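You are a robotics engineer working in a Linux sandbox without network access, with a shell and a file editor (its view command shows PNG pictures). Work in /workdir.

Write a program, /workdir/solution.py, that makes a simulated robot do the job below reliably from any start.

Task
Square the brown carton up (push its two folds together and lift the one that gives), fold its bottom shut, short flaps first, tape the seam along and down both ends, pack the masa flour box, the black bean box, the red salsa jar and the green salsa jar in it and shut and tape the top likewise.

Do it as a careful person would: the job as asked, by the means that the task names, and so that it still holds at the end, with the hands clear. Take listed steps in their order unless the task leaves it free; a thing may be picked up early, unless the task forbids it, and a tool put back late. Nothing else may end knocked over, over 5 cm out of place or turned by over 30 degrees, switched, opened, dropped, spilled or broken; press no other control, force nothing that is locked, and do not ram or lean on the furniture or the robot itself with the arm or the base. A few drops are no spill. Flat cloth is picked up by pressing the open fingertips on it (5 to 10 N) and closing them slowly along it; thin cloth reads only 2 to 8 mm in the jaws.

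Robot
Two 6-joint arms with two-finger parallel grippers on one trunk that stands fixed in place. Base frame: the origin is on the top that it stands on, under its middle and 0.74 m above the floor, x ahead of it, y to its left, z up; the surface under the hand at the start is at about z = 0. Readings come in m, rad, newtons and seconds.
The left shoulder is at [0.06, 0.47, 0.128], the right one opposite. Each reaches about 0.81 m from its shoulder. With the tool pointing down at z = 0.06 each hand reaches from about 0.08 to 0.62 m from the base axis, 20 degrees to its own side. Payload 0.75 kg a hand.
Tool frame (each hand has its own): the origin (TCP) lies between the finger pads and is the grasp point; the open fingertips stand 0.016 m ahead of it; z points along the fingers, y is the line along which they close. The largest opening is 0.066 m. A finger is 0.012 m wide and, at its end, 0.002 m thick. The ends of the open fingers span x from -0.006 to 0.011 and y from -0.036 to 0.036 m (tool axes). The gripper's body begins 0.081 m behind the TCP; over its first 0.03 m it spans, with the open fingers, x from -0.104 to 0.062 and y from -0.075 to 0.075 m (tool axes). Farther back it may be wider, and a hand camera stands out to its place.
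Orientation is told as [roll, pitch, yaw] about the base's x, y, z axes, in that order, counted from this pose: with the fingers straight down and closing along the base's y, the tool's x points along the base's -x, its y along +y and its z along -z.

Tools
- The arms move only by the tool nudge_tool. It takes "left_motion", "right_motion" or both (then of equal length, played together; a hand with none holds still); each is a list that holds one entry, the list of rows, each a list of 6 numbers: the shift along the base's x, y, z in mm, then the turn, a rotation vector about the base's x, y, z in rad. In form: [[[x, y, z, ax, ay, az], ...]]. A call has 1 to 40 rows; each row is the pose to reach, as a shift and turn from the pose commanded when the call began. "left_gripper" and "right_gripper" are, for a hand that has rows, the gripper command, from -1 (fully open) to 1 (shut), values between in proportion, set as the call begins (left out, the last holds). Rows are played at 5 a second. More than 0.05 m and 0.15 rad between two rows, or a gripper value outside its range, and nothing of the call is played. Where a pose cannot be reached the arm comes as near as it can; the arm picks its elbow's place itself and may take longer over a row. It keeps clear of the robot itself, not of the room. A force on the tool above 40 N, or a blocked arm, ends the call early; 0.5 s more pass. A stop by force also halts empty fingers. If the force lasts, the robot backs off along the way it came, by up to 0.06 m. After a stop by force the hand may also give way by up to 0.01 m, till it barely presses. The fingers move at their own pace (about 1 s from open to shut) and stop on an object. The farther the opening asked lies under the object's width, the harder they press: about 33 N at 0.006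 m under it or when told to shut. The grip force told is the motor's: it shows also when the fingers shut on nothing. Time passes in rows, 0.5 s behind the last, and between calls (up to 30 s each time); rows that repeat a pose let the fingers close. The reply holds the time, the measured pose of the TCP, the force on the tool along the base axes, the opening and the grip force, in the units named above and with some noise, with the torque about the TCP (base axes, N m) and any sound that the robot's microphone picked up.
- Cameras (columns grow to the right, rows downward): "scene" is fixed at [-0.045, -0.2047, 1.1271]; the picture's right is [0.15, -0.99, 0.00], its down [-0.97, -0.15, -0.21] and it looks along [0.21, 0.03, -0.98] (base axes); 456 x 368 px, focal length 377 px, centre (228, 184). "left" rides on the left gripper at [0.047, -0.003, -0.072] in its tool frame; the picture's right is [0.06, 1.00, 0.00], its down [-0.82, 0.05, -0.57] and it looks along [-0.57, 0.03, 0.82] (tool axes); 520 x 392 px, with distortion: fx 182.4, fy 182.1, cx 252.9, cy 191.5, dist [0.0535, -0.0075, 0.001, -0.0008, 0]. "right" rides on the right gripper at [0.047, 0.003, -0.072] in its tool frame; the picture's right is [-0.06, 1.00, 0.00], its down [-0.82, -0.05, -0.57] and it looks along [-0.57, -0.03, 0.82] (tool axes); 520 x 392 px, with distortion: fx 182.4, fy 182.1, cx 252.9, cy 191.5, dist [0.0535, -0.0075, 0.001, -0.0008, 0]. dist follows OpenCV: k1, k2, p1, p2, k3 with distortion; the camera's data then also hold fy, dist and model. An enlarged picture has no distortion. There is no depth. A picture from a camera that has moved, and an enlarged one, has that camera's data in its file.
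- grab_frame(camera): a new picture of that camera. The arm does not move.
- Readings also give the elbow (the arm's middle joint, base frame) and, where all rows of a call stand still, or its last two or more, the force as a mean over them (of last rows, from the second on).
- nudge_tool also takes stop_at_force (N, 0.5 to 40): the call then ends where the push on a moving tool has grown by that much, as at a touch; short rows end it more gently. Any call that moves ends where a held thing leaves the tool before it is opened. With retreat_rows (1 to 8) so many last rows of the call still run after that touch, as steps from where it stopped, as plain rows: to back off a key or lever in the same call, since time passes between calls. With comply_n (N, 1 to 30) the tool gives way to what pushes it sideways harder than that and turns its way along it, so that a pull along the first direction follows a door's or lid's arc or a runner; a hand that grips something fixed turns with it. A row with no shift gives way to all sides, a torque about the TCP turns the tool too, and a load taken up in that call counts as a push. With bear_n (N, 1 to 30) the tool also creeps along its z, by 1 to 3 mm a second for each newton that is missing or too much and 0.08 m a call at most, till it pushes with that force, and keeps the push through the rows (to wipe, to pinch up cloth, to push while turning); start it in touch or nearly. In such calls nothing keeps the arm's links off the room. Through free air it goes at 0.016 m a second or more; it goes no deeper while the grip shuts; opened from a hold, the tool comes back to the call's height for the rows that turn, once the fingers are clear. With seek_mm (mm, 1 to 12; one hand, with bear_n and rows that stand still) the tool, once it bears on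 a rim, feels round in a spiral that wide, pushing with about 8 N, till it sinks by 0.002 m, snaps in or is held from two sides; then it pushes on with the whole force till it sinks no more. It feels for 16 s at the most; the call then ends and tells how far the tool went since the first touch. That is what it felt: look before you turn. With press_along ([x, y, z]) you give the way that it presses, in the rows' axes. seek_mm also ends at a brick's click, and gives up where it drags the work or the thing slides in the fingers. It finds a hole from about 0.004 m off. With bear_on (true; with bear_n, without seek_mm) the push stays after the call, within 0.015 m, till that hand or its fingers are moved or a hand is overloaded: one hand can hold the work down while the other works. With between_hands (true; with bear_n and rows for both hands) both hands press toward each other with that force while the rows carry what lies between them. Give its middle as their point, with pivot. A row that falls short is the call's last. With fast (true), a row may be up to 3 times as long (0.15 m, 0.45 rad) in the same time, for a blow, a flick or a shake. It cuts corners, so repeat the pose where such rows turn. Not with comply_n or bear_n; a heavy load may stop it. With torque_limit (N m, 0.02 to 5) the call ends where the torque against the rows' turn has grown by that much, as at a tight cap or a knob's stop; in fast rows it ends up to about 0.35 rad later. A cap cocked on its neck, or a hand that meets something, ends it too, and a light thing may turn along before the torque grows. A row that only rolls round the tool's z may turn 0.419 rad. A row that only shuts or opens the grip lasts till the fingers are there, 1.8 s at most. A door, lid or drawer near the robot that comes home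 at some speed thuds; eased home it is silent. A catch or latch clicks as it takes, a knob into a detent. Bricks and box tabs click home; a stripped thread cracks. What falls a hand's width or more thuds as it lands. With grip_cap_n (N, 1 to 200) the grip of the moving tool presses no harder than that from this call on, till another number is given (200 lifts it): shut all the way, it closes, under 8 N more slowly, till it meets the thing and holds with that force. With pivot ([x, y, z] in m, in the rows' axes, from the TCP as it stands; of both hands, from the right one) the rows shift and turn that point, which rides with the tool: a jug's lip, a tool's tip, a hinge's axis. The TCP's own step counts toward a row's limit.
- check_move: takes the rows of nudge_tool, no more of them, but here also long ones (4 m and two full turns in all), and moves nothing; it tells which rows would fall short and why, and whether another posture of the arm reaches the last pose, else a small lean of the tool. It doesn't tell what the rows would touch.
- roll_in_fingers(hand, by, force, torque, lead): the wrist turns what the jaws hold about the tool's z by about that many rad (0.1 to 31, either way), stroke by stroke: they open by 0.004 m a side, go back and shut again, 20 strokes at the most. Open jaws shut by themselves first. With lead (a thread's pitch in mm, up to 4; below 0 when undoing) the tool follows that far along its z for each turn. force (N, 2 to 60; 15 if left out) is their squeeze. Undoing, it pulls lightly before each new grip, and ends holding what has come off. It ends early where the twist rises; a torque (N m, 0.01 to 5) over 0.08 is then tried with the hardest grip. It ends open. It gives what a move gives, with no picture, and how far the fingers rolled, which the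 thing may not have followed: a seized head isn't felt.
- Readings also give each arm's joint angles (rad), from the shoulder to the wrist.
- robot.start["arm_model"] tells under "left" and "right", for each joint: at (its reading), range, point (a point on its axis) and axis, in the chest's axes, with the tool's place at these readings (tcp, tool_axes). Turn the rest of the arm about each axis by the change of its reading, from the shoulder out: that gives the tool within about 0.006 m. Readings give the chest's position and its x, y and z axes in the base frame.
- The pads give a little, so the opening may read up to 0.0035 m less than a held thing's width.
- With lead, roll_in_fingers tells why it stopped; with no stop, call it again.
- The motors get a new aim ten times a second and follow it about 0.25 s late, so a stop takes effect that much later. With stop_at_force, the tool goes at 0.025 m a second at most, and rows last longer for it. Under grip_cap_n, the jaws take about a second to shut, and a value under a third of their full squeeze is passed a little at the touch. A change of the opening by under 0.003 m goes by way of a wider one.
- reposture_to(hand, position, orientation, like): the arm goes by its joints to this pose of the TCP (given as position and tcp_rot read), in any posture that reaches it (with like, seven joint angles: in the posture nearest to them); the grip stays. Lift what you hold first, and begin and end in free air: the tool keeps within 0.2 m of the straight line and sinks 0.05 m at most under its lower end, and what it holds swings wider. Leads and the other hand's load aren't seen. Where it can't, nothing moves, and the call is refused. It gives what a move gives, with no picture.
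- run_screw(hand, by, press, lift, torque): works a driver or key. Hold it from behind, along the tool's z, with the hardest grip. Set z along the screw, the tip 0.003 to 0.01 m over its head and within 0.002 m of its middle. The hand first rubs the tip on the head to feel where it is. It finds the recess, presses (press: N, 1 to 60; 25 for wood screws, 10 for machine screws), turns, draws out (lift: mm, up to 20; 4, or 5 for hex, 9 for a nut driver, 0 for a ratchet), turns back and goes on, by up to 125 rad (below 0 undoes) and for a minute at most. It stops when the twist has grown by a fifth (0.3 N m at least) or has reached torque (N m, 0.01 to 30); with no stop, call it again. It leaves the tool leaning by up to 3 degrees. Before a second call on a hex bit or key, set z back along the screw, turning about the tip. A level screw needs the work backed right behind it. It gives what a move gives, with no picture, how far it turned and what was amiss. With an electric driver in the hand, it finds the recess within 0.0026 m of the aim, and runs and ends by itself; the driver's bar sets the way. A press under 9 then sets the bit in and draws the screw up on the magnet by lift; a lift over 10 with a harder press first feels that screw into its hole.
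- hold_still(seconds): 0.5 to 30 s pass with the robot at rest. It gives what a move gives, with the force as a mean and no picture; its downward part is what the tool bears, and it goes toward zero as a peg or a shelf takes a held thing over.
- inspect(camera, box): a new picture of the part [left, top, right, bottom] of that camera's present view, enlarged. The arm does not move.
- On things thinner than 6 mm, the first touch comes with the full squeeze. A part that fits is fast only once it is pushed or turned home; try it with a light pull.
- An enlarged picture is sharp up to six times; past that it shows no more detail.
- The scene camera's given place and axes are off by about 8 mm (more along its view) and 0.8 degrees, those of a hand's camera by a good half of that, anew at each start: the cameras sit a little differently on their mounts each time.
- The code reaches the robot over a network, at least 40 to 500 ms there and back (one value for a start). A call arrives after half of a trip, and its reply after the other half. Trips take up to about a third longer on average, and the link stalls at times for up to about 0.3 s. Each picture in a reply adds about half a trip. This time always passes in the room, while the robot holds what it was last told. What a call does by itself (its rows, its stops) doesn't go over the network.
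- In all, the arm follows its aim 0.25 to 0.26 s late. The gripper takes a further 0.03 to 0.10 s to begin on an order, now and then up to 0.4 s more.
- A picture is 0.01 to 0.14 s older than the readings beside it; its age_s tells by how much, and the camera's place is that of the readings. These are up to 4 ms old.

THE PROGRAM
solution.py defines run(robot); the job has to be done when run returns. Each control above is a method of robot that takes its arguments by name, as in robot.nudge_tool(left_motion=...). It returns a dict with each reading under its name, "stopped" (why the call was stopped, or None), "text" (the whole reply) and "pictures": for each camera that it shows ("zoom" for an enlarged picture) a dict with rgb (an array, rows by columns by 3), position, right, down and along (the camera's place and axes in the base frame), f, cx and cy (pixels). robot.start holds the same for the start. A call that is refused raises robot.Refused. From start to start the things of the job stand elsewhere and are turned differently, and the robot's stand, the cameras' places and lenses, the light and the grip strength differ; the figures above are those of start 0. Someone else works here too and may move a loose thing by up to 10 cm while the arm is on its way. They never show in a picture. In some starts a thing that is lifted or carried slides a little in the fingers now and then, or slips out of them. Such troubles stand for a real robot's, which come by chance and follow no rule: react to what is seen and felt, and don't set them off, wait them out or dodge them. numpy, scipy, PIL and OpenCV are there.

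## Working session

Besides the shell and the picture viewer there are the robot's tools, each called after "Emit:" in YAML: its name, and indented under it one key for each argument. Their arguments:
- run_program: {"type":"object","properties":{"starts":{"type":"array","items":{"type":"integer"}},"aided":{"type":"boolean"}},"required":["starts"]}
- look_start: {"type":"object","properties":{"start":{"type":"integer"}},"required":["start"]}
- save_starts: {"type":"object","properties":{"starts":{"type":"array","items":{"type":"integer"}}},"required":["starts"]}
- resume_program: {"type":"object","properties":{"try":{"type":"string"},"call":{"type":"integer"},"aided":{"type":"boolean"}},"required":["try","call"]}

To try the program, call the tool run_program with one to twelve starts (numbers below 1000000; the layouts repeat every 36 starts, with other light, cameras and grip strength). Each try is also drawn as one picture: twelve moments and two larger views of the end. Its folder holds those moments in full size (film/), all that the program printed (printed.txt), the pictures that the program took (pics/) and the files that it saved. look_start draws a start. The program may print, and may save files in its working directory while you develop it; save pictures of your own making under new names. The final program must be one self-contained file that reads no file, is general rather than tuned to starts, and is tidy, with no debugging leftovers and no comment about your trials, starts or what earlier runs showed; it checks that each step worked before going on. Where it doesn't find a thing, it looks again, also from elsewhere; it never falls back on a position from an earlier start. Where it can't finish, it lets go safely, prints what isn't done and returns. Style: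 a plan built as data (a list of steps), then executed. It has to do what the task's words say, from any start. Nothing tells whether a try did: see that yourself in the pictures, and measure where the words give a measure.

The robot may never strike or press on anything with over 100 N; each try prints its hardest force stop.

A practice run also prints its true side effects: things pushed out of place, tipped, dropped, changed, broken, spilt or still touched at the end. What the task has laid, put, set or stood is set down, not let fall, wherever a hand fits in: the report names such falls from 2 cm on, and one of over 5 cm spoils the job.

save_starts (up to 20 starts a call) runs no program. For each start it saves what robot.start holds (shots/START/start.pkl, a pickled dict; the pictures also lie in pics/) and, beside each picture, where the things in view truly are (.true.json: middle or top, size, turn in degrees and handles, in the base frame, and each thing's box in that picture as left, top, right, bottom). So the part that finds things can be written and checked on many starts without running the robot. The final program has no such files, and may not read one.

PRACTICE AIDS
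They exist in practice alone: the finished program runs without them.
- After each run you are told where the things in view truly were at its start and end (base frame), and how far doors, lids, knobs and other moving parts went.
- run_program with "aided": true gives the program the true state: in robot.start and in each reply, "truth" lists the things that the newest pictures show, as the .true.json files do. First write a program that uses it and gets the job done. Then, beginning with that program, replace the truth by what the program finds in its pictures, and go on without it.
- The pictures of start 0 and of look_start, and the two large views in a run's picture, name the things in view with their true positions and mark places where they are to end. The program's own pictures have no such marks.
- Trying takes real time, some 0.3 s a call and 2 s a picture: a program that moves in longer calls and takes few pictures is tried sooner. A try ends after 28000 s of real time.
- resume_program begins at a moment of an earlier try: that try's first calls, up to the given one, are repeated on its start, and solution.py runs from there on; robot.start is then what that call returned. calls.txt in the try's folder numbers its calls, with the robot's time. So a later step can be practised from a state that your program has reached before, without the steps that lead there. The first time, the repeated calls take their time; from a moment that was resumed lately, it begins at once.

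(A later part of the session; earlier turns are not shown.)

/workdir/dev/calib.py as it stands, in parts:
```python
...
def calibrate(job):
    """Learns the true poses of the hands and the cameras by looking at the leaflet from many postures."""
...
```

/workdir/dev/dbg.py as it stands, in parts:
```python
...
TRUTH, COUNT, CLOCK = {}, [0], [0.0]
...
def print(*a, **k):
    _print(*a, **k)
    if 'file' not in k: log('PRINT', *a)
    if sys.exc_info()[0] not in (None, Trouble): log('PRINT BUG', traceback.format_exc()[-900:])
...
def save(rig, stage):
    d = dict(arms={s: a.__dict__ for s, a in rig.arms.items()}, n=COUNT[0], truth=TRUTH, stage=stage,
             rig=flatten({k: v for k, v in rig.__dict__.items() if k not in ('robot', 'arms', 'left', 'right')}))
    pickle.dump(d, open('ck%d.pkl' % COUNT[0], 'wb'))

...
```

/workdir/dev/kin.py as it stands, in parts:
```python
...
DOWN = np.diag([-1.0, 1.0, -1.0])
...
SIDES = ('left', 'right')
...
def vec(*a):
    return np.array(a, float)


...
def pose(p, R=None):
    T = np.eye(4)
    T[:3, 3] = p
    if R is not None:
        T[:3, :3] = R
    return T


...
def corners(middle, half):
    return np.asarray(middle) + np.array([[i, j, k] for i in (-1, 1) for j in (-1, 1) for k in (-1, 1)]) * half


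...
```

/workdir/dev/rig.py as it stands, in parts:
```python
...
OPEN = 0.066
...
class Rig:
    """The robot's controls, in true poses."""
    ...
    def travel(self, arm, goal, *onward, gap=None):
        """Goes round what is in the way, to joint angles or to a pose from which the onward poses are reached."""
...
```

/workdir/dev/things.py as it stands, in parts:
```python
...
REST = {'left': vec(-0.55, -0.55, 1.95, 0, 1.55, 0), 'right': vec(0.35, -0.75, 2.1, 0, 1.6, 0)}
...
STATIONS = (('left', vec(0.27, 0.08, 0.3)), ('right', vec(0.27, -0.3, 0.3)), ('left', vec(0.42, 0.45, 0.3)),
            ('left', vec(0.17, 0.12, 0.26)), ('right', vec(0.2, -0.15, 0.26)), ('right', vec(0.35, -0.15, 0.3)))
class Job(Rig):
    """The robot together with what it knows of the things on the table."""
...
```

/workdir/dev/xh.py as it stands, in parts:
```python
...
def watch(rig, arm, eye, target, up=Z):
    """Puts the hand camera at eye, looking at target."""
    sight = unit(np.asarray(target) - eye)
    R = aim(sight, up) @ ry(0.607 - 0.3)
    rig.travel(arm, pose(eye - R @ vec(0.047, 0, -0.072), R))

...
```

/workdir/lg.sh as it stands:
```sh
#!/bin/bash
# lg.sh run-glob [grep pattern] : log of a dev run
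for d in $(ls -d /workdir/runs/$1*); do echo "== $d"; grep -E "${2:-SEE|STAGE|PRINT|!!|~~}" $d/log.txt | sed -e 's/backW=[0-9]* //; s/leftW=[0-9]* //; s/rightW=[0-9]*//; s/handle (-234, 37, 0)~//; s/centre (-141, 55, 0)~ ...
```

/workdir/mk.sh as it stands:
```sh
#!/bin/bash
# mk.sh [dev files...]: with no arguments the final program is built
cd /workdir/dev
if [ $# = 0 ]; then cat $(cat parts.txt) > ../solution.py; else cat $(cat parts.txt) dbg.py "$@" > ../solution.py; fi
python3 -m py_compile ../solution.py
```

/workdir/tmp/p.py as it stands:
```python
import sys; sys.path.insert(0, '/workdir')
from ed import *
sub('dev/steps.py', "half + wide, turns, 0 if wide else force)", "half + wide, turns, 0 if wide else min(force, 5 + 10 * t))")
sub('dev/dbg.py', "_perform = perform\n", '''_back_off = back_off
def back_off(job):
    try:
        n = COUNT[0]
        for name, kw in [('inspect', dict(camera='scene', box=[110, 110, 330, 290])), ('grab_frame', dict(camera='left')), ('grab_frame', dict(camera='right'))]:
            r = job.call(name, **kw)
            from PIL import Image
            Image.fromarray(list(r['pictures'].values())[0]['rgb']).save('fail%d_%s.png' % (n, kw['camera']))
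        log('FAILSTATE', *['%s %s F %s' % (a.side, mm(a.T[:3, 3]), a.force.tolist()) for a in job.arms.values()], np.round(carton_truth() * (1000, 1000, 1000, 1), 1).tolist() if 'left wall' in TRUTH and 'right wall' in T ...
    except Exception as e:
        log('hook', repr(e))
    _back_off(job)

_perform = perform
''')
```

```bash
cd /workdir && cat dev/cam.py dev/calib.py
```

```text
# ---- Pictures ----

class Camera:
    """A picture with its lens and its place (columns of T: right, down, along)."""

    def __init__(self, pic, T=None):
        self.rgb = pic.get('rgb')
        self.K = np.array([[pic['f'], 0, pic['cx']], [0, pic.get('fy', pic['f']), pic['cy']], [0, 0, 1]])
        self.dist = np.array(pic.get('dist', np.zeros(5)), float)
        R = Rot.from_matrix(np.column_stack([pic['right'], pic['down'], pic['along']])).as_matrix()
        self.told = pose(pic['position'], R)
        self.T = self.told if T is None else T

    def project(self, points, T=None):
        p = at(inv(self.T if T is None else T), points)
        x, y = np.moveaxis(p[..., :2] / np.maximum(p[..., 2:], 1e-3), -1, 0)
        k1, k2, p1, p2, _ = self.dist
        r = np.minimum(x * x + y * y, 4.0)
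        s = 1 + k1 * r + k2 * r * r
        u = x * s + 2 * p1 * x * y + p2 * (r + 2 * x * x)
        v = y * s + p1 * (r + 2 * y * y) + 2 * p2 * x * y
        return np.stack([self.K[0, 0] * u + self.K[0, 2], self.K[1, 1] * v + self.K[1, 2]], -1) - 0.5

    def local_rays(self, px):
        px = np.asarray(px, float) + 0.5
        n = cv2.undistortPointsIter(px.reshape(-1, 1, 2), self.K, self.dist, None, None, (3, 30, 1e-6)).reshape(px.shape)
        d = np.concatenate([n, np.ones(px.shape[:-1] + (1,))], -1)
        return d / np.linalg.norm(d, axis=-1, keepdims=True)

    def rays(self, px):
        return self.local_rays(px) @ self.T[:3, :3].T


# ---- Calibration on the leaflet ----

def sheet_map(camera, sheet, size, scale):
    """For each cell of a grid on the plane `sheet`, the pixel that shows it."""
    u, v = np.meshgrid(np.arange(size[0]), np.arange(size[1]))
    grid = np.stack([(u - size[0] / 2) / scale, (v - size[1] / 2) / scale, u * 0], -1)
    return camera.project(at(sheet, grid)).astype(np.float32)


def flatten_on(camera, px):
    return cv2.cvtColor(cv2.remap(camera.rgb, px[..., 0], px[..., 1], cv2.INTER_CUBIC), cv2.COLOR_RGB2GRAY)


def match_sheets(a, b):
    """The homography between two flattened views, with the matches that bear it out."""
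    sift = cv2.SIFT_create(contrastThreshold=0.02)
    (ka, da), (kb, db) = (sift.detectAndCompute(cv2.normalize(g, None, 0, 255, cv2.NORM_MINMAX), None) for g in (a, b))
    if min(len(ka), len(kb)) < 10:
        return None
    pairs = [m for m, n in cv2.BFMatcher().knnMatch(da, db, k=2) if m.distance < 0.82 * n.distance]
    if len(pairs) < 10:
        return None
    pa, pb = np.float32([ka[m.queryIdx].pt for m in pairs]), np.float32([kb[m.trainIdx].pt for m in pairs])
    H, good = cv2.findHomography(pa, pb, cv2.RANSAC, 3)
    if H is None or good.sum() < 10 or not 0.3 < np.linalg.det(H[:2, :2]) < 3:
        return None
    return H, pa[good[:, 0] > 0], pb[good[:, 0] > 0]


def sample(field, points):
    points = np.asarray(points, np.float32)
    return np.stack([map_coordinates(field[..., k], points.T[::-1], order=1) for k in range(field.shape[-1])], -1)


def triangulate(cameras, pixels):
    A, b = 0, 0
    for camera, px in zip(cameras, pixels):
        d = camera.rays(px)
        across = np.eye(3) - d[..., :, None] * d[..., None, :]
        A, b = A + across, b + across @ camera.T[:3, 3]
    return np.linalg.solve(A, b[..., None])[..., 0]


def sheet_pose(middle, normal):
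    right = unit(np.cross(Z, normal))
    return pose(middle, np.column_stack([right, np.cross(-normal, right), -normal]))


def locate_sheet(scene, views, guess):
    """The leaflet's plane, from what the scene camera and the hand views see of it."""
    maps = [sheet_map(c, guess, (900, 640), 1000) for c in [scene] + views]
    flats = [flatten_on(c, m) for c, m in zip([scene] + views, maps)]
    middles, normals = [], []
    for view, px, flat in zip(views, maps[1:], flats[1:]):
        found = match_sheets(flats[0], flat)
        if found and len(found[1]) >= 15:
            P = triangulate((scene, view), (sample(maps[0], found[1]), sample(px, found[2])))
            normal = np.linalg.svd(P - P.mean(0), full_matrices=False)[2][2]
            normals.append(normal * np.sign(normal[2]))
            middles.append(P)
    if not middles:
        return None
    return sheet_pose(np.percentile(np.vstack(middles), [3, 97], axis=0).mean(0), unit(np.median(normals, 0)))


def follow(model, image, marks, half, reach, least):
    """Which of the model's marks are found in the image within some reach, and where, to a fraction of a pixel."""
    ids, places, wide = [], [], half + reach
    image = np.pad(image, wide)
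    for j, (u, v) in enumerate(marks):
        s = cv2.matchTemplate(image[v:v + 2 * wide + 1, u:u + 2 * wide + 1],
                              model[v - half:v + half + 1, u - half:u + half + 1], cv2.TM_CCOEFF_NORMED)
        b, a = np.unravel_index(s.argmax(), s.shape)
        if s.max() > least and 0 < min(a, b) and max(a, b) < 2 * reach:
            da, db = ((p[0] - p[2]) / 2 / (p[0] - 2 * p[1] + p[2] - 1e-9) for p in (s[b, a - 1:a + 2], s[b - 1:b + 2, a]))
            ids.append(j)
            places.append((u + a - reach + da, v + b - reach + db))
    return ids, np.float32(places)


def track_sheet(scene, views, sheet):
    """Marks of the leaflet: their scene pixels and, for each view, which of them it shows and where."""
    def smooth(camera, px):
        return cv2.GaussianBlur(flatten_on(camera, px).astype(np.float32), (0, 0), 1.8)

    size = (700, 540)
    base = sheet_map(scene, sheet, size, 1300)
    model = smooth(scene, base)
    marks = cv2.goodFeaturesToTrack(model[50:-50, 50:-50], 170, 0.03, 17)[:, 0].astype(int) + 50
    seen = []
    for view in views:
        px = sheet_map(view, sheet, size, 1300)
        for half, reach, least in ((26, 80, 0.7), (20, 14, 0.8), (16, 5, 0.87)):
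            ids, places = follow(model, smooth(view, px), marks, half, reach, least)
            H, good = cv2.findHomography(np.float32(marks[ids]), places, cv2.RANSAC, 2 + reach / 20) if len(ids) >= 15 else (None, None)
            if H is None or good.sum() < 30 - reach / 5:
                seen.append(None)
                break
            good = good[:, 0] > 0
            found = np.array(ids)[good], sample(px, places[good])
            px = cv2.warpPerspective(px, H, size, flags=cv2.INTER_LINEAR | cv2.WARP_INVERSE_MAP, borderValue=(-9, -9))
        else:
            seen.append(found)
    return base[marks[:, 1], marks[:, 0]], seen


def adjust(rig, scene, shots, sheet):
    """Fits the joints' zero errors and the cameras' mounts to the views of the leaflet; returns its marks' places."""
    spread = np.r_[[0.008] * 3, [0.01] * 3, 1, 1, 1, np.tile(np.r_[[0.03] * 6, [0.003] * 3, [0.005] * 3], 2)]
    first, x = {'left': 9, 'right': 21}, np.zeros(33)

    def frames(x):
        return rig.scene.T @ twist(x[:6]), sheet @ twist(vec(0, 0, x[6], x[7], x[8], 0))

    def places(x):
        S, L = frames(x)
        d = rays @ S[:3, :3].T
        return S[:3, 3] + d * ((L[:3, 3] - S[:3, 3]) @ L[:3, 2] / (d @ L[:3, 2]))[:, None]

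    def eye(x, arm, raw, view):
        k, mount = first[arm.side], rig.mounts[arm.side]
        return fk(arm.side, raw + x[k:k + 6]) @ mount @ twist(x[k + 6:k + 12]) @ inv(fk(arm.side, raw) @ mount) @ view.told

    def errors(x):
        P = places(x)
        return [(view.project(P[ids], eye(x, arm, raw, view)) - px).ravel() * 182 / view.K[0, 0] for arm, raw, view, ids, px in used]

    def misfit(x):
        return np.concatenate([e * 5.6 / np.sqrt(len(e)) for e in errors(x)] + [x / spread * 0.08])

    # The second round finds more marks, since it knows better where to look for them.
    for least in (3, 5):
        scene.T, plane = frames(x)
        for shot in shots:
            shot[2].T = eye(x, *shot)
        marks, seen = track_sheet(scene, [view for _, _, view in shots], plane)
        rays, used = scene.local_rays(marks), [shot + s for shot, s in zip(shots, seen) if s]
        for _ in shots:
            if min(sum(u[0] is arm for u in used) for arm in rig.arms.values()) < least:
                raise Trouble('the leaflet was not seen well enough to calibrate on')
            x = least_squares(misfit, x, loss='soft_l1', f_scale=0.2, x_scale=spread.clip(0, 0.03), max_nfev=25).x
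            rms = [np.sqrt(np.mean(e * e)) for e in errors(x)]
            if max(rms) < 0.8:
                break
            del used[np.argmax(rms)]
    times = np.bincount(np.concatenate([u[3] for u in used]), minlength=len(marks))
    found = places(x)[times >= 3]
    rig.scene.T = frames(x)[0]
    for side, k in first.items():
        arm = rig.arms[side]
        arm.offset, arm.lens = x[k:k + 6], twist(x[k + 6:k + 12])
        arm.goal = arm.goal + arm.offset
    return found


# Where the hand stands, how it is rolled about its line of sight, and how far that line lies off the camera's axis.
VIEWS = {
    'right': [((0.24, -0.30, 0.30), 0.0, -0.35), ((0.24, -0.42, 0.17), 0.5, 0.40), ((0.30, -0.20, 0.24), -0.4, 0.40),
              ((0.32, -0.09, 0.16), 0.5, 0.35), ((0.20, -0.10, 0.17), -0.5, -0.30), ((0.19, -0.22, 0.15), 0.1, 0.30),
              ((0.20, -0.38, 0.26), -0.3, -0.25)],
    'left': [((0.30, 0.18, 0.24), 0.0, -0.30), ((0.28, 0.02, 0.17), 0.4, -0.30), ((0.17, 0.12, 0.16), -0.4, -0.35),
             ((0.34, 0.26, 0.18), 0.5, -0.35), ((0.33, 0.10, 0.16), 0.0, 0.35), ((0.26, -0.06, 0.19), -0.5, 0.30),
             ((0.25, 0.01, 0.27), 0.5, 0.35)]}


def sighting(sight, roll, off):
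    """Tool axes for which a line of sight lies this far above the middle of the hand camera's picture."""
    return aim(sight, rot(unit(sight), roll) @ -Z) @ ry(0.607 - off)


def calibrate(job):
    """Learns the true poses of the hands and the cameras by looking at the leaflet from many postures."""
    sheet, shots = sheet_pose(vec(0.54, -0.28, 0.13), unit(vec(-2, 0, 1))), []
    job.boxes['leaflet'] = (pose((0.68, -0.28, 0.04), ry(0.55)), vec(0.23, 0.31, 0.3, 0))
    job.boxes['unseen things'] = (pose((0.3, -0.15, 0)), vec(0.4, 0.45, 0.078, 0))
    job.rest()
    scene = job.look('scene', at(sheet, corners(0, vec(0.32, 0.22, 0.04))))
    for arm in (job.right, job.left):
        for i, (point, roll, off) in enumerate(VIEWS[arm.side]):
            q = ik(arm.side, pose(point, sighting(sheet[:3, 3] - point - 0.06 * Z, roll, off)))
            if margin(q) > 0.08:
                job.travel(arm, q)
                shots.append((arm, arm.raw, job.look(arm.side, at(sheet, corners(0, vec(0.27, 0.19, 0))))))
            if arm is job.right and i in (2, 6):
                found = locate_sheet(scene, [view for _, _, view in shots], sheet)
                sheet = sheet if found is None else found
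        job.rest()
    marks = adjust(job, job.look('scene', at(sheet, corners(0, vec(0.24, 0.18, 0)))), shots, sheet)
    normal = np.linalg.svd(marks - marks.mean(0))[2][2]
    sheet = sheet_pose(marks.mean(0), normal * np.sign(normal[2]))
    across = at(inv(sheet), marks)[:, 0]
    sheet = sheet @ pose(((across.min() + across.max()) / 2, (0.133 - sheet[2, 3]) / sheet[2, 1], 0.03))
    job.boxes['leaflet'] = (sheet, vec(0.215, 0.16, 0.03, 0))
    job.pieces['leaflet'] = np.array([at(sheet, corners((x, y, -0.03), vec(0.07, 0.08, 0))) for x in (-0.14, 0, 0.14) for y in (-0.08, 0.08)])
```

```bash
cd /workdir && cat dev/see.py dev/things.py
```

```text
def ramp(x, middle, width):
    return np.clip((x - middle) / width + 0.5, 0, 1)


# Colours, told by the logarithms of red over green (u) and of green over blue (v), counted from the table's.
COLOURS = {
    'card': lambda u, v: ramp(u + 0.5 * v, 0.145, 0.09) * ramp(u - 0.4 * v, 0.02, 0.04) * ramp(v - 0.4 * u, -0.02, 0.05),
    'yellow': lambda u, v: ramp(v, 0.36, 0.2) * ramp(0.5 * v - u, 0, 0.05) * ramp(u, -0.1, 0.06),
    'gold': lambda u, v: ramp(v, 0.22, 0.12) * ramp(0.5 * v - u, 0, 0.05) * ramp(u, -0.07, 0.06),
    'blue': lambda u, v: ramp(-u - v, 0.48, 0.2),
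    'red': lambda u, v: ramp(u - v, 0.2, 0.15) * ramp(u, 0.3, 0.1),
    'red or orange': lambda u, v: ramp(u, 0.29, 0.08),
}


def tint(rgb):
    return -np.diff(np.log(rgb + np.float32(3)), axis=-1)


def table_tint(camera):
    """The table's colour, as this camera renders it."""
    grid = np.stack(np.meshgrid(np.arange(0, 0.6, 0.01), np.arange(-0.5, 0.7, 0.01), [0]), -1).reshape(-1, 3)
    px = camera.project(grid).round().astype(int)
    px = px[((px >= 0) & (px < camera.rgb.shape[1::-1])).all(1)]
    rgb = camera.rgb[px[:, 1], px[:, 0]]
    return np.median(tint(rgb[(rgb.min(1) > 70) & (rgb.max(1) < 235)]), 0)


class View(Camera):
    """A picture with its colours set against the table's."""

    def __init__(self, pic, table):
        super().__init__(pic)
        rgb = cv2.GaussianBlur(self.rgb.astype(np.float32), (0, 0), 0.8)
        self.light, self.glare = rgb.max(2), ramp(rgb[..., 1], 244, 16)
        plain = tint(rgb[(rgb.min(2) > 50) & (self.light < 235)][::7])
        for reach in (0.06, 0.04):
            near = plain[np.linalg.norm(plain - table, axis=1) < reach]
            table = np.median(near, 0) if len(near) > 1500 else table
        self.tint = (tint(rgb) - table + self.glare[..., None] * vec(0.06, 0.12)).astype(np.float32)
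        self.free = np.ones_like(self.light)

    def hide(self, points, radii):
        """Notes that the table cannot be seen behind these balls."""
        for px, r in zip(self.project(points), self.K[0, 0] * radii / at(inv(self.T), points)[:, 2]):
            cv2.circle(self.free, tuple(px.round().astype(int).tolist()), int(r), 0.0, -1)

    def evidence(self, colour):
        """1 where the colour is, -1 where the table shows, and little where something else may hide either."""
        share = COLOURS[colour](*self.tint.transpose(2, 0, 1)) * ramp(self.light, 22, 12)
        off = np.linalg.norm(self.tint, axis=2)
        table = np.maximum(ramp(-off, -0.2, 0.1) * ramp(self.light, 115, 40), ramp(-off, -0.09, 0.04) * ramp(self.light, 50, 20))
        return share - (1 - share) * (0.12 + 0.88 * table * self.free * (1 - 0.7 * self.glare))

    def outline(self, pieces):
        """1 inside the picture of some convex pieces, each given by its corners."""
        mask = np.zeros(self.rgb.shape[:2], np.float32)
        ahead = ((pieces - self.T[:3, 3]) @ self.T[:3, 2]).min(1) > 0.01
        for px in (self.project(pieces[ahead]).clip(-4000, 4000) * 16).round().astype(np.int32):
            cv2.fillConvexPoly(mask, cv2.convexHull(px), 1.0, cv2.LINE_8, 4)
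        return mask


class Sight:
    """The evidence for one colour in several views, to which shapes are fitted. A shape turns numbers into convex pieces."""

    def __init__(self, views, colour, lookalikes=()):
        self.views, self.maps = views, [view.evidence(colour) for view in views]
        for view, m in zip(views, self.maps):
            for pieces in lookalikes:
                m[(cv2.dilate(view.outline(pieces), np.ones((7, 7))) > 0) & (m > -0.12)] = -0.05

    def score(self, pieces):
        return sum(float(m.ravel() @ view.outline(pieces).ravel()) for view, m in zip(self.views, self.maps))

    def fit(self, shape, start, steps, doubt=0.0):
        """The numbers for which the shape covers the colour best; `doubt` is the cost of straying from the start."""
        start, steps = np.array(start, float), np.array(steps, float)
        x, edge = np.zeros(len(start)), np.sqrt(max(self.score(shape(start)), 400))
        for size in (1.0, -0.5, 0.2):
            simplex = x + size * np.eye(len(x) + 1, len(x), -1)
            x = minimize(lambda x: edge * np.sum(doubt * x * x) - self.score(shape(start + x * steps)), x, method='Nelder-Mead',
                         options=dict(initial_simplex=simplex, xatol=0.04, fatol=1e9, maxfev=50 * len(x), adaptive=True)).x
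        return start + x * steps

    def search(self, shape, height, size, turns):
        """The likeliest places (x, y, turn) on the table for a shape whose top has this height and about this width."""
        grid = np.stack(np.meshgrid(np.arange(-0.06, 0.62, 0.005), np.arange(-0.62, 0.82, 0.005), [height]), -1)[:, :, 0]
        total = 0
        for view, m in zip(self.views, self.maps):
            px = view.project(grid).astype(np.float32)
            total = total + cv2.remap(m, px[..., 0], px[..., 1], cv2.INTER_NEAREST) * ((grid - view.T[:3, 3]) @ view.T[:3, 2] > 0.02)
        total = cv2.GaussianBlur(total.astype(np.float32), (0, 0), size / 0.02)
        found = []
        for _ in range(4):
            p = grid[np.unravel_index(total.argmax(), total.shape)]
            total[np.linalg.norm(grid - p, axis=2) < 0.7 * size] = -9
            starts = sorted((vec(p[0], p[1], turn) for turn in turns), key=lambda x: -self.score(shape(x)))
            found += [self.fit(shape, x, (size / 5, size / 5, 0.2)) for x in starts[:2] if self.score(shape(x)) > 0]
        return sorted(found, key=lambda x: -self.score(shape(x)))

    def match(self, pieces):
        """From 0 to 1, how well a shape agrees with the views: no table inside it, and none of its colour round it."""
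        good = bad = area = 0
        for view, m in zip(self.views, self.maps):
            inside = view.outline(pieces)
            width = int(0.12 * np.sqrt(inside.sum())) * 2 + 5
            rim = cv2.dilate(inside, np.ones((width, width))) - cv2.dilate(inside, np.ones((3, 3)))
            good += (m.clip(0) * inside).sum()
            bad += ((-m - 0.12).clip(0) * inside).sum() + (m.clip(0) * rim).sum()
            area = max(area, inside.sum())
        return max(0.0, 1 - bad / (good + 1)) * min(1.0, good / (0.4 * area + 50))


# ---- The things ----

MASA, BEANS, RED_JAR, GREEN_JAR = 'masa flour box', 'black bean box', 'red salsa jar', 'green salsa jar'
JARS = (RED_JAR, GREEN_JAR)
GOODS = {MASA: ('yellow', vec(0.085, 0.045, 0.075)), BEANS: ('blue', vec(0.07, 0.04, 0.065)),
         RED_JAR: ('gold', vec(0.054, 0.054, 0.072)), GREEN_JAR: ('gold', vec(0.054, 0.054, 0.072))}
LOOKALIKES = {'card': ('leaflet', 'gun'), 'red or orange': ('leaflet',), 'yellow': JARS, 'gold': (MASA, *JARS), 'blue': ()}

# The carton's frame lies amid its walls, with x along the seam. For each upper flap: the way it folds, how far its
# crease lies from the middle and above it, and its half width.
FLAPS = {'near': (X, 0.105, 0.047, 0.075), 'far': (-X, 0.105, 0.047, 0.075),
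         'right': (Y, 0.075, 0.051, 0.105), 'left': (-Y, 0.075, 0.051, 0.105)}
USUAL_FLAPS = [(0, 0, 0, 0), (50, 50, 0, 0), (85, 85, 45, 0), (87, 87, 45, 45), (90, 90, 90, 90), (-16, -16, -42, -42), (45, 45, -42, -42)]
CARD, FLAP, TOP = 0.0035, 0.075, 0.054
ON_FLAPS, ON_BOTTOM = 0.126, 0.0525
BLANK = block((-0.126, -0.181, 0), (0.126, 0.181, 0.01))[None]

# The gun's frame lies amid its roller, with x away from the handle, y toward the roll, and z up when it lies.
HANDLE, ROLL = block((-0.291, 0.026, -0.017), (-0.156, 0.048, 0.016)), vec(-0.103, 0.062, 0)
GUN = np.array([np.resize(HANDLE, (32, 3)), disc(*ROLL[:2], 0.053, -0.024, 0.024)])
GUN_RED = np.array([np.resize(block((-0.243, 0.0267, -0.022), (-0.159, 0.0473, 0.011)), (32, 3)), disc(-0.096, 0.062, 0.037, 0.018, 0.0185)])
GUN_MIDDLE = vec(-0.141, 0.055, 0)
GUN_GRIP = pose((-0.175, 0.037, -0.004), aim(-Z, -X))
GUN_BALLS = np.array([(0, 0, 0.018, 0.014), (0, 0, -0.018, 0.014), (-0.04, 0.02, 0, 0.035)]
                     + [(x, 0.037, 0, 0.02) for x in (-0.215, -0.245, -0.275)]
                     + [(*(ROLL + 0.026 * heading(a)), 0.032) for a in np.arange(6) * np.pi / 3])


def shape_of(name):
    """The shape of one of the goods at (x, y, turn); of a jar, only the lid."""
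    size = GOODS[name][1]
    piece = disc(0, 0, 0.0258, size[2] - 0.01, size[2]) if name in JARS else block(size * (-0.5, -0.5, 0), size * (0.5, 0.5, 1))
    return lambda x: at(flat(x), piece[None])


def blank_shape(x):
    return at(flat(x), BLANK)


def gun_shape(x):
    """The lying gun, by the place of its roll."""
    return at(flat(x, 0.03), GUN - ROLL)


def gun_grip_at(x):
    """The tool's pose in the gun's frame after a slide along the handle, a slide across it, a swing and a twist."""
    return pose(GUN_GRIP[:3, 3] + (x[0], 0, x[1]), rz(x[3]) @ ry(x[2]) @ GUN_GRIP[:3, :3])


def tube_shape(x):
    """The carton as it lies on a long wall at (x, y, turn), with its short walls raised by an angle."""
    up = 2 * 0.075 * vec(0, -np.cos(x[3]), np.sin(x[3]))
    folds = np.array([0.105 * Y, 0.105 * Y + up, up - 0.105 * Y, -0.105 * Y]) + CARD * Z
    pieces = [[p + end * half * X + out * np.cross(unit(b - a), X) for p in (a, b) for end in (-1, 1) for out in (0, CARD)]
              for a, b, half in zip(folds, np.roll(folds, -1, 0), (0.122, 0.126, 0.122, 0.126))]
    return at(flat(x), pieces)


def on_flap(name, angle, radius, out=0.0):
    """A point in the carton's frame, this far along a flap that is folded in by some degrees, and this far outside it."""
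    d, half, height, _ = FLAPS[name]
    c, s = np.cos(rad(angle)), np.sin(rad(angle))
    return height * Z - half * d + radius * (c * Z + s * d) + out * (s * Z - c * d)


def carton_shape(x, level):
    """The standing carton at (x, y, turn) with its middle at this level; then its shear and its upper flaps' angles."""
    pieces = []
    for (name, (d, half, height, width)), angle in zip(FLAPS.items(), x[4:]):
        ends = [side * np.cross(Z, d) for side in (-1, 1)]
        pieces.append([end * (width + CARD) + z * Z - (half + out) * d for end in ends for z in (-level, height) for out in (0, CARD)])
        pieces.append([end * width + on_flap(name, angle, r, out) for end in ends for r in (0, FLAP) for out in (0, CARD)])
    if level == ON_BOTTOM:
        pieces.append(block((-0.105, -0.075, -level), (0.105, 0.075, -0.045)))
    return at(flat(x, level), np.array(pieces) @ np.array([[1, 0, 0], [x[3], 1, 0], [0, 0, 1]]))


SPOT = vec(0.228, 0.015, rad(23))
REST = {'left': vec(-0.55, -0.55, 1.95, 0, 1.55, 0), 'right': vec(0.35, -0.75, 2.1, 0, 1.6, 0)}
# Places from which a hand looks down on the table.
STATIONS = (('left', vec(0.27, 0.08, 0.3)), ('right', vec(0.27, -0.3, 0.3)), ('left', vec(0.42, 0.45, 0.3)),
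            ('left', vec(0.17, 0.12, 0.26)), ('right', vec(0.2, -0.15, 0.26)), ('right', vec(0.35, -0.15, 0.3)))


class Job(Rig):
    """The robot together with what it knows of the things on the table."""

    def __init__(self, robot):
        super().__init__(robot)
        self.places, self.pieces, self.packed = {}, {}, []
        self.blank = self.tube = self.carton = self.flaps = None
        self.gun_home = self.gun_grip = self.gun_seen = self.felt = None
        self.pressed = self.gun_dropped = False

    def note(self, name, place, pieces, box, size):
        self.places[name], self.pieces[name], self.boxes[name] = place, pieces, (box, vec(*size))

    def forget(self, *names):
        for name in names:
            self.pieces.pop(name, None)
            self.boxes.pop(name, None)

    def sight(self, views, colour, without=()):
        return Sight(views, colour, [self.pieces[n] for n in LOOKALIKES[colour] if n in self.pieces and n not in without])

    def rest(self):
        for arm in sorted(self.arms.values(), key=lambda arm: -arm.T[2, 3]):
            self.travel(arm, REST[arm.side])

    def watch(self, arm, target):
        """Takes a free hand to where its camera looks down on a place from the arm's own side."""
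        for turn in (0, -0.3, 0.3, -0.6, 0.6):
            eye = vec(*target[:2], 0.35) + 0.25 * heading(bearing(SHOULDER[arm.side] - target) + turn)
            R = sighting(target - eye, 0, 0.4)
            q = ik(arm.side, pose(eye - R @ self.mounts[arm.side][:3, 3], R))
            if margin(q) > 0.1 and self.space(arm).gaps(q).min() > 0.02:
                return self.travel(arm, q, gap=OPEN)

    def search(self, what, near, find, arms=None):
        """Gathers views, from the stations nearest to a place first, until `find` is content with them."""
        sides = [arm.side for arm in arms or self.arms.values()]
        for side in sides:
            self.travel(self.arms[side], REST[side])
        region = corners((0.22, -0.1, 0.03), vec(0.26, 0.45, 0.03))
        views = [self.look('scene', np.vstack([region, corners(near, 0.1)]))]
        for side, p in sorted((s for s in STATIONS if s[0] in sides), key=lambda station: np.linalg.norm(station[1] - near)):
            self.travel(self.arms[side], pose(p, DOWN), gap=OPEN)
            views.append(self.look(side, corners(p * (1, 1, 0), vec(0.3, 0.6, 0))))
            self.travel(self.arms[side], REST[side])
            if find(views):
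                return
        raise Trouble('%s could not be found' % what)

    # The goods

    def note_good(self, name, x):
        size = GOODS[name][1]
        box = (0, 0, size[2] / 2 - 0.022, 0.027) if name in JARS else (*size / 2, 0)
        self.note(name, flat(x), shape_of(name)(x), flat(x, size[2] / 2), box)

    def in_carton(self, x):
        return bool(self.packed) and (abs(at(inv(self.carton), (x[0], x[1], 0))[:2]) < (0.105, 0.075)).all()

    def find_goods(self, views):
        """Finds all goods that are not packed yet; False if one is missing."""
        for names in ((BEANS,), (MASA,), JARS):
            names = [name for name in names if name not in self.packed]
            if not names:
                continue
            (colour, size), shape = GOODS[names[0]], shape_of(names[0])
            sight, found = self.sight(views, colour, JARS), []
            for x in sight.search(shape, size[2], size[0], [0] if names[0] in JARS else np.arange(6) * np.pi / 6):
                if sight.match(shape(x)) > 0.6 and not self.in_carton(x) and all(np.hypot(*(x - y)[:2]) > 0.04 for y in found):
                    found.append(x)
            if len(found) < len(names):
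                return False
            reds = Sight(views, 'red')
            found = sorted(found[:len(names)], key=lambda x: -sum(
                (m.clip(0) * view.outline(disc(x[0], x[1], 0.027, 0, 0.06)[None])).sum() for view, m in zip(views, reds.maps)))
            for name, x in zip(names, found):
                self.note_good(name, x)
        return True

    def survey_goods(self, near):
        self.search('one of the goods', near, self.find_goods)

    def recount_goods(self):
        """Looks for the goods anew if one of them has been lost."""
        for name in GOODS:
            if name not in self.pieces:
                self.survey_goods(self.places[name][:3, 3])

    def see_good(self, arm, name):
        """Measures one of the goods from the hand above it; False if it is not where it was."""
        (colour, size), shape, place = GOODS[name], shape_of(name), self.places[name]
        view = self.look(arm.side, corners(at(place, size[2] * Z), vec(0.07, 0.07, 0)))
        for views in ([view], [view, None]):
            sight = self.sight([v or self.look('scene', corners(place[:3, 3], 0.1)) for v in views], colour, [name])
            x = sight.fit(shape, ground(place), (0.008, 0.008, 0.15))
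            if sight.match(shape(x)) > 0.8 and apart(flat(x), place)[0] < 0.03:
                self.note_good(name, x)
                return True
        return False

    def see_packed(self, name, foot):
        """Looks from the left hand whether one of the goods stands in the carton with its foot about here."""
        (colour, size), top = GOODS[name], foot + GOODS[name][1][2] * Z

        def shape(x):
            return shape_of(name)(x).clip((-9, -9, size[2] - 0.003)) + foot[2] * Z

        sight = self.sight([self.look('left', corners(top, vec(0.07, 0.07, 0)))], colour, [name])
        x = sight.fit(shape, (*foot[:2], ground(self.carton)[2]), (0.005, 0.005, 0.1), 0.05)
        if sight.match(shape(x)) < 0.3 or np.hypot(*(x - foot)[:2]) > 0.025:
            return False
        self.packed.append(name)
        self.pieces[name] = shape(x)
        return True

    # The gun

    def note_gun(self, G):
        self.note('gun', G, at(G, GUN), G @ pose((-0.073, 0.052, 0)), (0.086, 0.064, 0.029, 0))
        self.boxes['handle'] = (G @ pose(HANDLE.mean(0)), vec(*np.ptp(HANDLE, axis=0) / 2, 0))

    def find_gun(self, views):
        sight = self.sight(views, 'red or orange')
        for x in sight.search(gun_shape, 0.054, 0.09, np.arange(18) * np.pi / 9):
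            if sight.match(gun_shape(x)) > 0.6 and sight.match(gun_shape(x)[:1]) > 0.4:
                self.note_gun(flat(x, 0.03) @ pose(-ROLL))
                return True
        return False

    def see_gun(self):
        """Measures the lying gun from the right hand above it; False if it is not about where it was."""
        around = self.pieces['gun'].reshape(-1, 3)
        sight = self.sight([self.look('right', around + 0.04 * np.sign(around - around.mean(0)))], 'red or orange')
        x = sight.fit(gun_shape, ground(self.places['gun'] @ pose(ROLL)), (0.01, 0.01, 0.08))
        if min(sight.match(gun_shape(x)), sight.match(gun_shape(x)[:1])) < 0.65:
            return False
        self.note_gun(flat(x, 0.03) @ pose(-ROLL))
        return True

    def see_gun_grip(self):
        """Measures how the gun has slid and swung between the right fingers."""
        arm = self.right
        view = self.look('right', at(arm.T, corners((0, 0, 0.02), 0.2)))
        sight = Sight([view], 'red')
        sight.maps[0] += sight.maps[0].clip(0) - view.evidence('red or orange').clip(0)

        def shape(x):
            return at(arm.T @ inv(gun_grip_at(x)), GUN_RED + vec(x[4], 0)[:, None, None] * Y)

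        fits = (sight.fit(shape, self.gun_seen + (0, 0, swing, 0, 0), (0.004, 0.003, 0.05, 0.02, 0.001)) for swing in (0, -0.15, 0.15))
        x = next((x for x in fits if sight.match(shape(x)) > 0.8), None)
        if x is None:
            raise Trouble('the tape gun does not sit well in the hand')
        # A slide along the handle shows faintly, so only a long one is believed.
        if abs(x[0] + 0.003 - self.gun_seen[0]) < 0.009:
            x[0] = self.gun_seen[0]
        self.gun_seen, self.gun_grip = x, gun_grip_at(x)
        arm.load = np.c_[at(inv(self.gun_grip), GUN_BALLS[:, :3]), GUN_BALLS[:, 3]]

    # The carton

    def carton_views(self, pieces, watchers, border=0.045):
        """Views of the carton from the scene camera and both hands, of which these go to watch it first."""
        points = pieces.reshape(-1, 3)
        middle = (points.min(0) + points.max(0)) / 2
        for arm in sorted(watchers, key=lambda arm: -arm.T[2, 3]):
            self.watch(arm, middle)
        around = points + border * np.sign(points - middle)
        return [self.look(name, around) for name in ('scene', *(arm.side for arm in watchers))]

    def still_there(self, arm, name):
        """Looks whether the carton is where it was last seen."""
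        pieces = self.pieces[name]
        around = corners(pieces.mean((0, 1)), 0.25)
        return self.sight([self.look(camera, around) for camera in ('scene', arm.side)], 'card').match(pieces) > 0.7

    def find_blank(self, views):
        sight = self.sight(views, 'card')
        for x in sight.search(blank_shape, 0.01, 0.2, np.arange(-4, 4) * np.pi / 8)[:1]:
            if sight.match(blank_shape(x)) > 0.75:
                self.blank = vec(x[0], x[1], wrap(2 * x[2]) / 2)
                self.note('carton', flat(self.blank), blank_shape(x), flat(x), (0.126, 0.181, 0.011, 0))
                return True
        return False

    def note_tube(self, x):
        self.tube = vec(*x)
        lean = 0.075 * np.cos(x[3])
        self.note('carton', flat(x), tube_shape(x), flat(x) @ pose((0, -lean, 0)), (0.126, 0.108 + abs(lean), 0.007 + 0.15 * np.sin(x[3]), 0))

    def find_tube(self, views, guess):
        sight = self.sight(views, 'card')
        x = max((sight.fit(tube_shape, guess + (0, dy, 0, 0), (0.015, 0.015, 0.1, 0.15)) for dy in (0, -0.05)),
                key=lambda x: sight.score(tube_shape(x)))
        if sight.match(tube_shape(x)) < 0.75 or not rad(55) < x[3] < rad(125):
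            return False
        self.note_tube(x)
        return True

    def note_carton(self, place, flaps):
        """The standing carton's frame, and its upper flaps' angles in the order of FLAPS."""
        self.carton, self.flaps = place, dict(zip(FLAPS, flaps))
        pieces = carton_shape((*ground(place), 0, *flaps), place[2, 3])
        own = at(inv(place), pieces.reshape(-1, 3))
        self.note('carton', place, pieces, place @ pose((own.max(0) + own.min(0)) / 2), (*np.ptp(own, axis=0) / 2, 0))

    def see_carton(self, watchers=None):
        """Measures the standing carton and its upper flaps, beginning with what is expected of them."""
        level, start = self.carton[2, 3], vec(*ground(self.carton), 0, *self.flaps.values())

        def shape(x):
            return carton_shape(np.minimum(x, 93), level)

        def as_expected(y):
            return shape((*y, *start[3:]))

        for wide in (False, True):
            views = self.carton_views(self.pieces['carton'], self.arms.values() if watchers is None else watchers, 0.16 if wide else 0.045)
            sight = self.sight(views, 'card')
            places = sight.search(as_expected, level + TOP, 0.15, start[2] + np.arange(-3, 3) * np.pi / 6) if wide else []
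            place = max(places + [sight.fit(as_expected, start[:3], (0.015, 0.015, 0.09))], key=lambda y: sight.score(as_expected(y)))
            usual = max(USUAL_FLAPS, key=lambda flaps: sight.score(shape((*place, 0, *flaps))))
            fits = [sight.fit(shape, (*place, 0, *flaps), (0.005, 0.005, 0.03, 0.04, 15, 15, 15, 15), vec(0, 0, 0, 1, 1, 1, 1, 1) * 0.3)
                    for flaps in [start[4:]] + [usual] * bool(abs(usual - start[4:]).max() > 15)]
            x = max(fits, key=lambda x: sight.score(shape(x)))
            if sight.match(shape(x)) > 0.8:
                return self.note_carton(flat(x, level), np.minimum(x[4:], 93))
        raise Trouble('the carton does not stand as it should')
```

```bash
cd /workdir && ./lg.sh 085_start16 "SEE" 230 | head -8; ./lg.sh 085_start14 "SEE find|PRINT" 200 | head -24 | cut -c1-110; ls runs/*/pics 2>/dev/null | grep -c png; ls -d runs/*/pics 2>/dev/null | tail -30
```

```text
== /workdir/runs/085_start16
[49 84s] SEE find_goods False [0.78,0.78,0.97,0.97,0.96] cpu 0.7 masa [0.346,-0.142,1.789] err [-0.2,-2.2] -0.5; black [0.237,0.039,0.388] err [-1.7,-2.0] 4.2
[52 90s] SEE find_goods False [0.83,0.83,0.97,0.97,0.96] cpu 1.2 masa [0.345,-0.142,1.792] err [-0.6,-2.2] -0.3; black [0.237,0.039,0.342] err [-1.6,-2.1] 1.6
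[55 96s] SEE find_goods False [0.85,0.85,0.97,0.97,0.97] cpu 1.5 masa [0.345,-0.142,1.822] err [-0.7,-2.1] 1.4; black [0.238,0.038,0.311] err [-1.3,-2.6] -0.2
[58 101s] SEE find_goods False [0.8,0.8,0.97,0.97,0.97] cpu 1.8 masa [0.346,-0.142,1.823] err [-0.2,-2.0] 1.4; black [0.238,0.039,0.29] err [-1.2,-1.9] -1.4
[61 108s] SEE find_goods False [0.8,0.8,0.97,0.97,0.97] cpu 1.6 masa [0.346,-0.142,1.823] err [-0.2,-2.0] 1.4; black [0.238,0.039,0.29] err [-1.2,-1.9] -1.4
[76 130s] SEE find_goods False [0.78,0.78,0.97,0.97,0.98] cpu 0.6 masa [0.345,-0.142,1.785] err [-0.7,-1.6] -0.7; black [0.237,0.04,0.367] err [-1.6,-1.5] 3.0
[79 136s] SEE find_goods False [0.83,0.83,0.97,0.97,0.97] cpu 0.8 masa [0.345,-0.141,1.82] err [-1.4,-1.3] 1.3; black [0.237,0.039,0.366] err [-1.7,-1.6] 3.0
== /workdir/runs/085_start14
[49 103s] SEE find_goods False [0.96,0.96,0.97,0.97,0.99] cpu 0.7 masa [0.364,-0.114,0.333] err [-5.3,3.5] 1.1
[52 110s] SEE find_goods False [0.96,0.96,0.97,0.97,0.98] cpu 0.6 masa [0.364,-0.114,0.321] err [-4.6,3.5] 0.4
[55 116s] SEE find_goods False [0.96,0.96,0.97,0.97,0.98,0.56] cpu 0.9 masa [0.364,-0.113,0.32] err [-4.7,3.6]
[58 122s] SEE find_goods False [0.96,0.96,0.98,0.98,0.98,0.56] cpu 1.6 masa [0.364,-0.113,0.329] err [-4.9,3.6
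[61 129s] SEE find_goods False [0.96,0.96,0.98,0.98,0.98,0.56] cpu 1.8 masa [0.364,-0.113,0.329] err [-4.9,3.6
[61 129s] PRINT Could not find the things: one of the things could not be found.
[76 157s] SEE find_goods False [0.96,0.96,0.97,0.97,0.99] cpu 0.7 masa [0.364,-0.114,0.322] err [-5.1,2.7] 0.4
[79 164s] SEE find_goods False [0.97,0.97,0.97,0.97,0.96] cpu 0.8 masa [0.364,-0.114,0.312] err [-4.9,3.3] -0.
[82 171s] SEE find_goods False [0.97,0.97,0.97,0.97,0.96,0.58] cpu 1.3 masa [0.364,-0.114,0.307] err [-4.7,3.3
[85 177s] SEE find_goods False [0.97,0.97,0.98,0.98,0.96,0.58] cpu 1.6 masa [0.364,-0.114,0.307] err [-5.2,3.2
[88 184s] SEE find_goods False [0.97,0.97,0.98,0.98,0.96,0.58] cpu 1.6 masa [0.364,-0.114,0.307] err [-5.2,3.2
[88 184s] PRINT Could not find the things: one of the things could not be found.
[103 212s] SEE find_goods False [0.96,0.96,0.97,0.97,0.99] cpu 0.7 masa [0.365,-0.113,0.318] err [-4.0,3.9] 0.
[106 219s] SEE find_goods False [0.97,0.97,0.98,0.98,0.98] cpu 0.9 masa [0.364,-0.113,0.317] err [-4.8,3.8] 0.
[109 226s] SEE find_goods True [0.97,0.97,0.98,0.98,0.98,0.61] cpu 1.4 masa [0.365,-0.113,0.322] err [-4.5,3.9
[109 226s] SEE find_gun True [0.95,0.83] cpu 1.6 [0.274,-0.558,-1.487] err at grip [-2.7,-2.2,0.0] 0.8
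[109 226s] SEE find_blank True [0.97] cpu 1.5 [0.133,-0.375,0.171] TRUE [0.135,-0.373,0.14]
[167 346s] SEE find_blank True [0.97] cpu 0.4 [0.134,-0.372,0.163] TRUE [0.135,-0.373,0.14]
[176 367s] SEE find_blank True [0.98] cpu 0.4 [0.153,-0.252,-0.012] TRUE [0.156,-0.253,-0.02]
[188 393s] SEE find_blank True [0.99] cpu 0.9 [0.187,-0.042,-0.099] TRUE [0.191,-0.046,-0.111]
[201 420s] SEE find_blank True [0.98] cpu 0.8 [0.215,0.061,-0.028] TRUE [0.221,0.057,-0.04]
[214 447s] SEE find_tube True [0.98] cpu 0.8 [ 0.224 0.122 -0.026 1.729] 
[223 468s] SEE find_tube True [0.98] cpu 0.5 [ 0.214 0.069 -0.03 1.345] 
1
runs/002_start1/pics
```

```bash
cd /workdir && sed -i "s#'dev/steps.py'#'steps.py'#; s#'dev/dbg.py'#'dbg.py'#" tmp/p.py && python tmp/p.py && cat > dev/collect.py <<'EOF'


def run(robot):
    for t in robot.start.get('truth') or []:
        TRUTH[t['name'].replace('brown carton ', '')] = t
    job = Job(robot)
    rec = []
    inner = Rig.look
    def look(self, name, around):
        v = inner(self, name, around)
        ok, png = cv2.imencode('.png', v.rgb)
        rec.append(dict(name=name, png=png, K=v.K, told=v.told, T=v.T, raws={s: a.raw for s, a in self.arms.items()}, tolds={s: a.told for s, a in self.arms.items()}, free=v.free > 0, tag=TAG[0]))
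        return v
    Rig.look = look
    TAG = ['cal']
    save(job, 0)
    try:
        try:
            calibrate(job)
        except Trouble as t:
            print('cal failed', t)
        save(job, 1)
        TAG[0] = 'scene'
        job.look('scene', corners((0.22, -0.1, 0.03), vec(0.26, 0.45, 0.03)))
        for side in SIDES:
            arm = job.arms[side]
            for i, (s, p) in enumerate(STATIONS):
                if s == side and i in (0, 1, 3, 4):
                    TAG[0] = 'S%d' % i
                    job.travel(arm, pose(p, DOWN), gap=OPEN)
                    job.look(side, corners(p * (1, 1, 0), vec(0.3, 0.6, 0)))
            for i, p in enumerate({'left': [(0.15, 0, 0), (0.27, -0.03, 0)], 'right': [(0.15, -0.03, 0), (0.3, -0.1, 0)]}[side]):
                TAG[0] = 'W%s%d' % (side[0], i)
                job.watch(arm, vec(*p))
                job.look(side, corners(p, vec(0.3, 0.3, 0)))
            job.travel(arm, REST[side])
    finally:
        pickle.dump(dict(rec=rec, truth=TRUTH), open('rec.pkl', 'wb'))
EOF
./mk.sh collect.py; cat off.py; cat mont.py
```

```text
"""Offline: restore a checkpoint and rebuild views from a run's pictures."""
import os, glob, json, pickle
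os.makedirs('/workdir/tmp/off', exist_ok=True); os.chdir('/workdir/tmp/off')
_src = ''.join(open('/workdir/dev/' + f).read() for f in open('/workdir/dev/parts.txt').read().split() + ['dbg.py'])
open('/workdir/tmp/off_src', 'w').write(_src)
exec(compile(_src, '/workdir/tmp/off_src', 'exec'))
signal.alarm(0); signal.setitimer(signal.ITIMER_PROF, 0); LOGF = __import__("sys").stdout; print = _print
def pic(run, n):
    f = glob.glob('/workdir/runs/%s*/pics/%03d_zoom.png' % (run, n))[0]
    d = json.load(open(f[:-3] + 'json')); d['rgb'] = cv2.imread(f)[..., ::-1].copy(); return d
def view_of(job, run, n):
    """Rebuilds a view; its true place is found from the told one through the arm's joints."""
    d = pic(run, n); told = Camera(d).told
    if told[2, 3] > 0.9:
        v = View(d, job.tints['scene']); v.T = job.scene.T; v.name = 'scene'; return v
    best = None
    for side in SIDES:
        a = job.arms[side]
        for q in postures(side, told @ inv(job.mounts[side])):
            c = length([q, REST[side]]) + 3 * np.linalg.norm(told[:3, 3] - SHOULDER[side]) + (0 if HINT.get(n, side) == side else 99)
            if best is None or c < best[0]: best = (c, side, q)
    _, side, q = best; a = job.arms[side]
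    v = View(d, job.tints[side]); v.T = fk(side, q + a.offset) @ job.mounts[side] @ a.lens; v.name = side; return v
HINT = {}
def show(sight, pieces=None, name='m.png', w=426):
    ims = []
    for v, m in zip(sight.views, sight.maps):
        im = v.rgb[..., ::-1].copy(); e = np.dstack([(m.clip(-1, 0) * -255), m.clip(0) * 255, m * 0]).astype(np.uint8)
        if pieces is not None:
            c = cv2.findContours(v.outline(pieces).astype(np.uint8), cv2.RETR_LIST, cv2.CHAIN_APPROX_NONE)[0]
            for x in (im, e): cv2.drawContours(x, c, -1, (0, 0, 255), 1)
        ims.append(np.vstack([cv2.resize(x, (w, int(w * 0.78)), interpolation=cv2.INTER_AREA) for x in (im, e)]))
    cv2.imwrite('/workdir/tmp/' + name, np.hstack(ims))
#!/usr/bin/env python3
"""mont.py run pattern cols width [first:last:step] -> tmp/m.png"""
import sys, glob, cv2, numpy as np, os
run = sorted(glob.glob(f'/workdir/runs/{sys.argv[1]}*'))[-1] if sys.argv[1]!='last' else sorted(glob.glob('/workdir/runs/*'))[-1]
fs=[]
for pat in sys.argv[2].split(','):
    fs += glob.glob(f'{run}/pics/*{pat}*.png') if not pat.startswith('/') else glob.glob(f'{run}{pat}')
fs=sorted(set(fs), key=lambda f:(int(''.join(c for c in os.path.basename(f).split('_')[0] if c.isdigit()) or 0),f))
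cols, w = int(sys.argv[3]), int(sys.argv[4])
if len(sys.argv) > 5:
    a=sys.argv[5]
    if ':' in a: fs = fs[slice(*[int(x) if x else None for x in a.split(':')])]
    elif '-' in a:
        lo,hi=map(int,a.split('-')); fs=[f for f in fs if lo<=int(os.path.basename(f).split('_')[0])<=hi]
    else: fs=[f for f in fs if int(os.path.basename(f).split('_')[0]) in map(int,a.split(','))]
h = int(w * 0.78)
ims = []
for f in fs:
    im = cv2.resize(cv2.imread(f), (w, h), interpolation=cv2.INTER_AREA)
    cv2.putText(im, os.path.basename(f)[:-4], (3, 14), 0, 0.5, (0, 0, 255), 1)
    ims.append(im)
while len(ims) % cols: ims.append(np.zeros((h, w, 3), np.uint8))
cv2.imwrite('/workdir/tmp/m.png', np.vstack([np.hstack(ims[i:i + cols]) for i in range(0, len(ims), cols)]))
print(run, len(fs))
```

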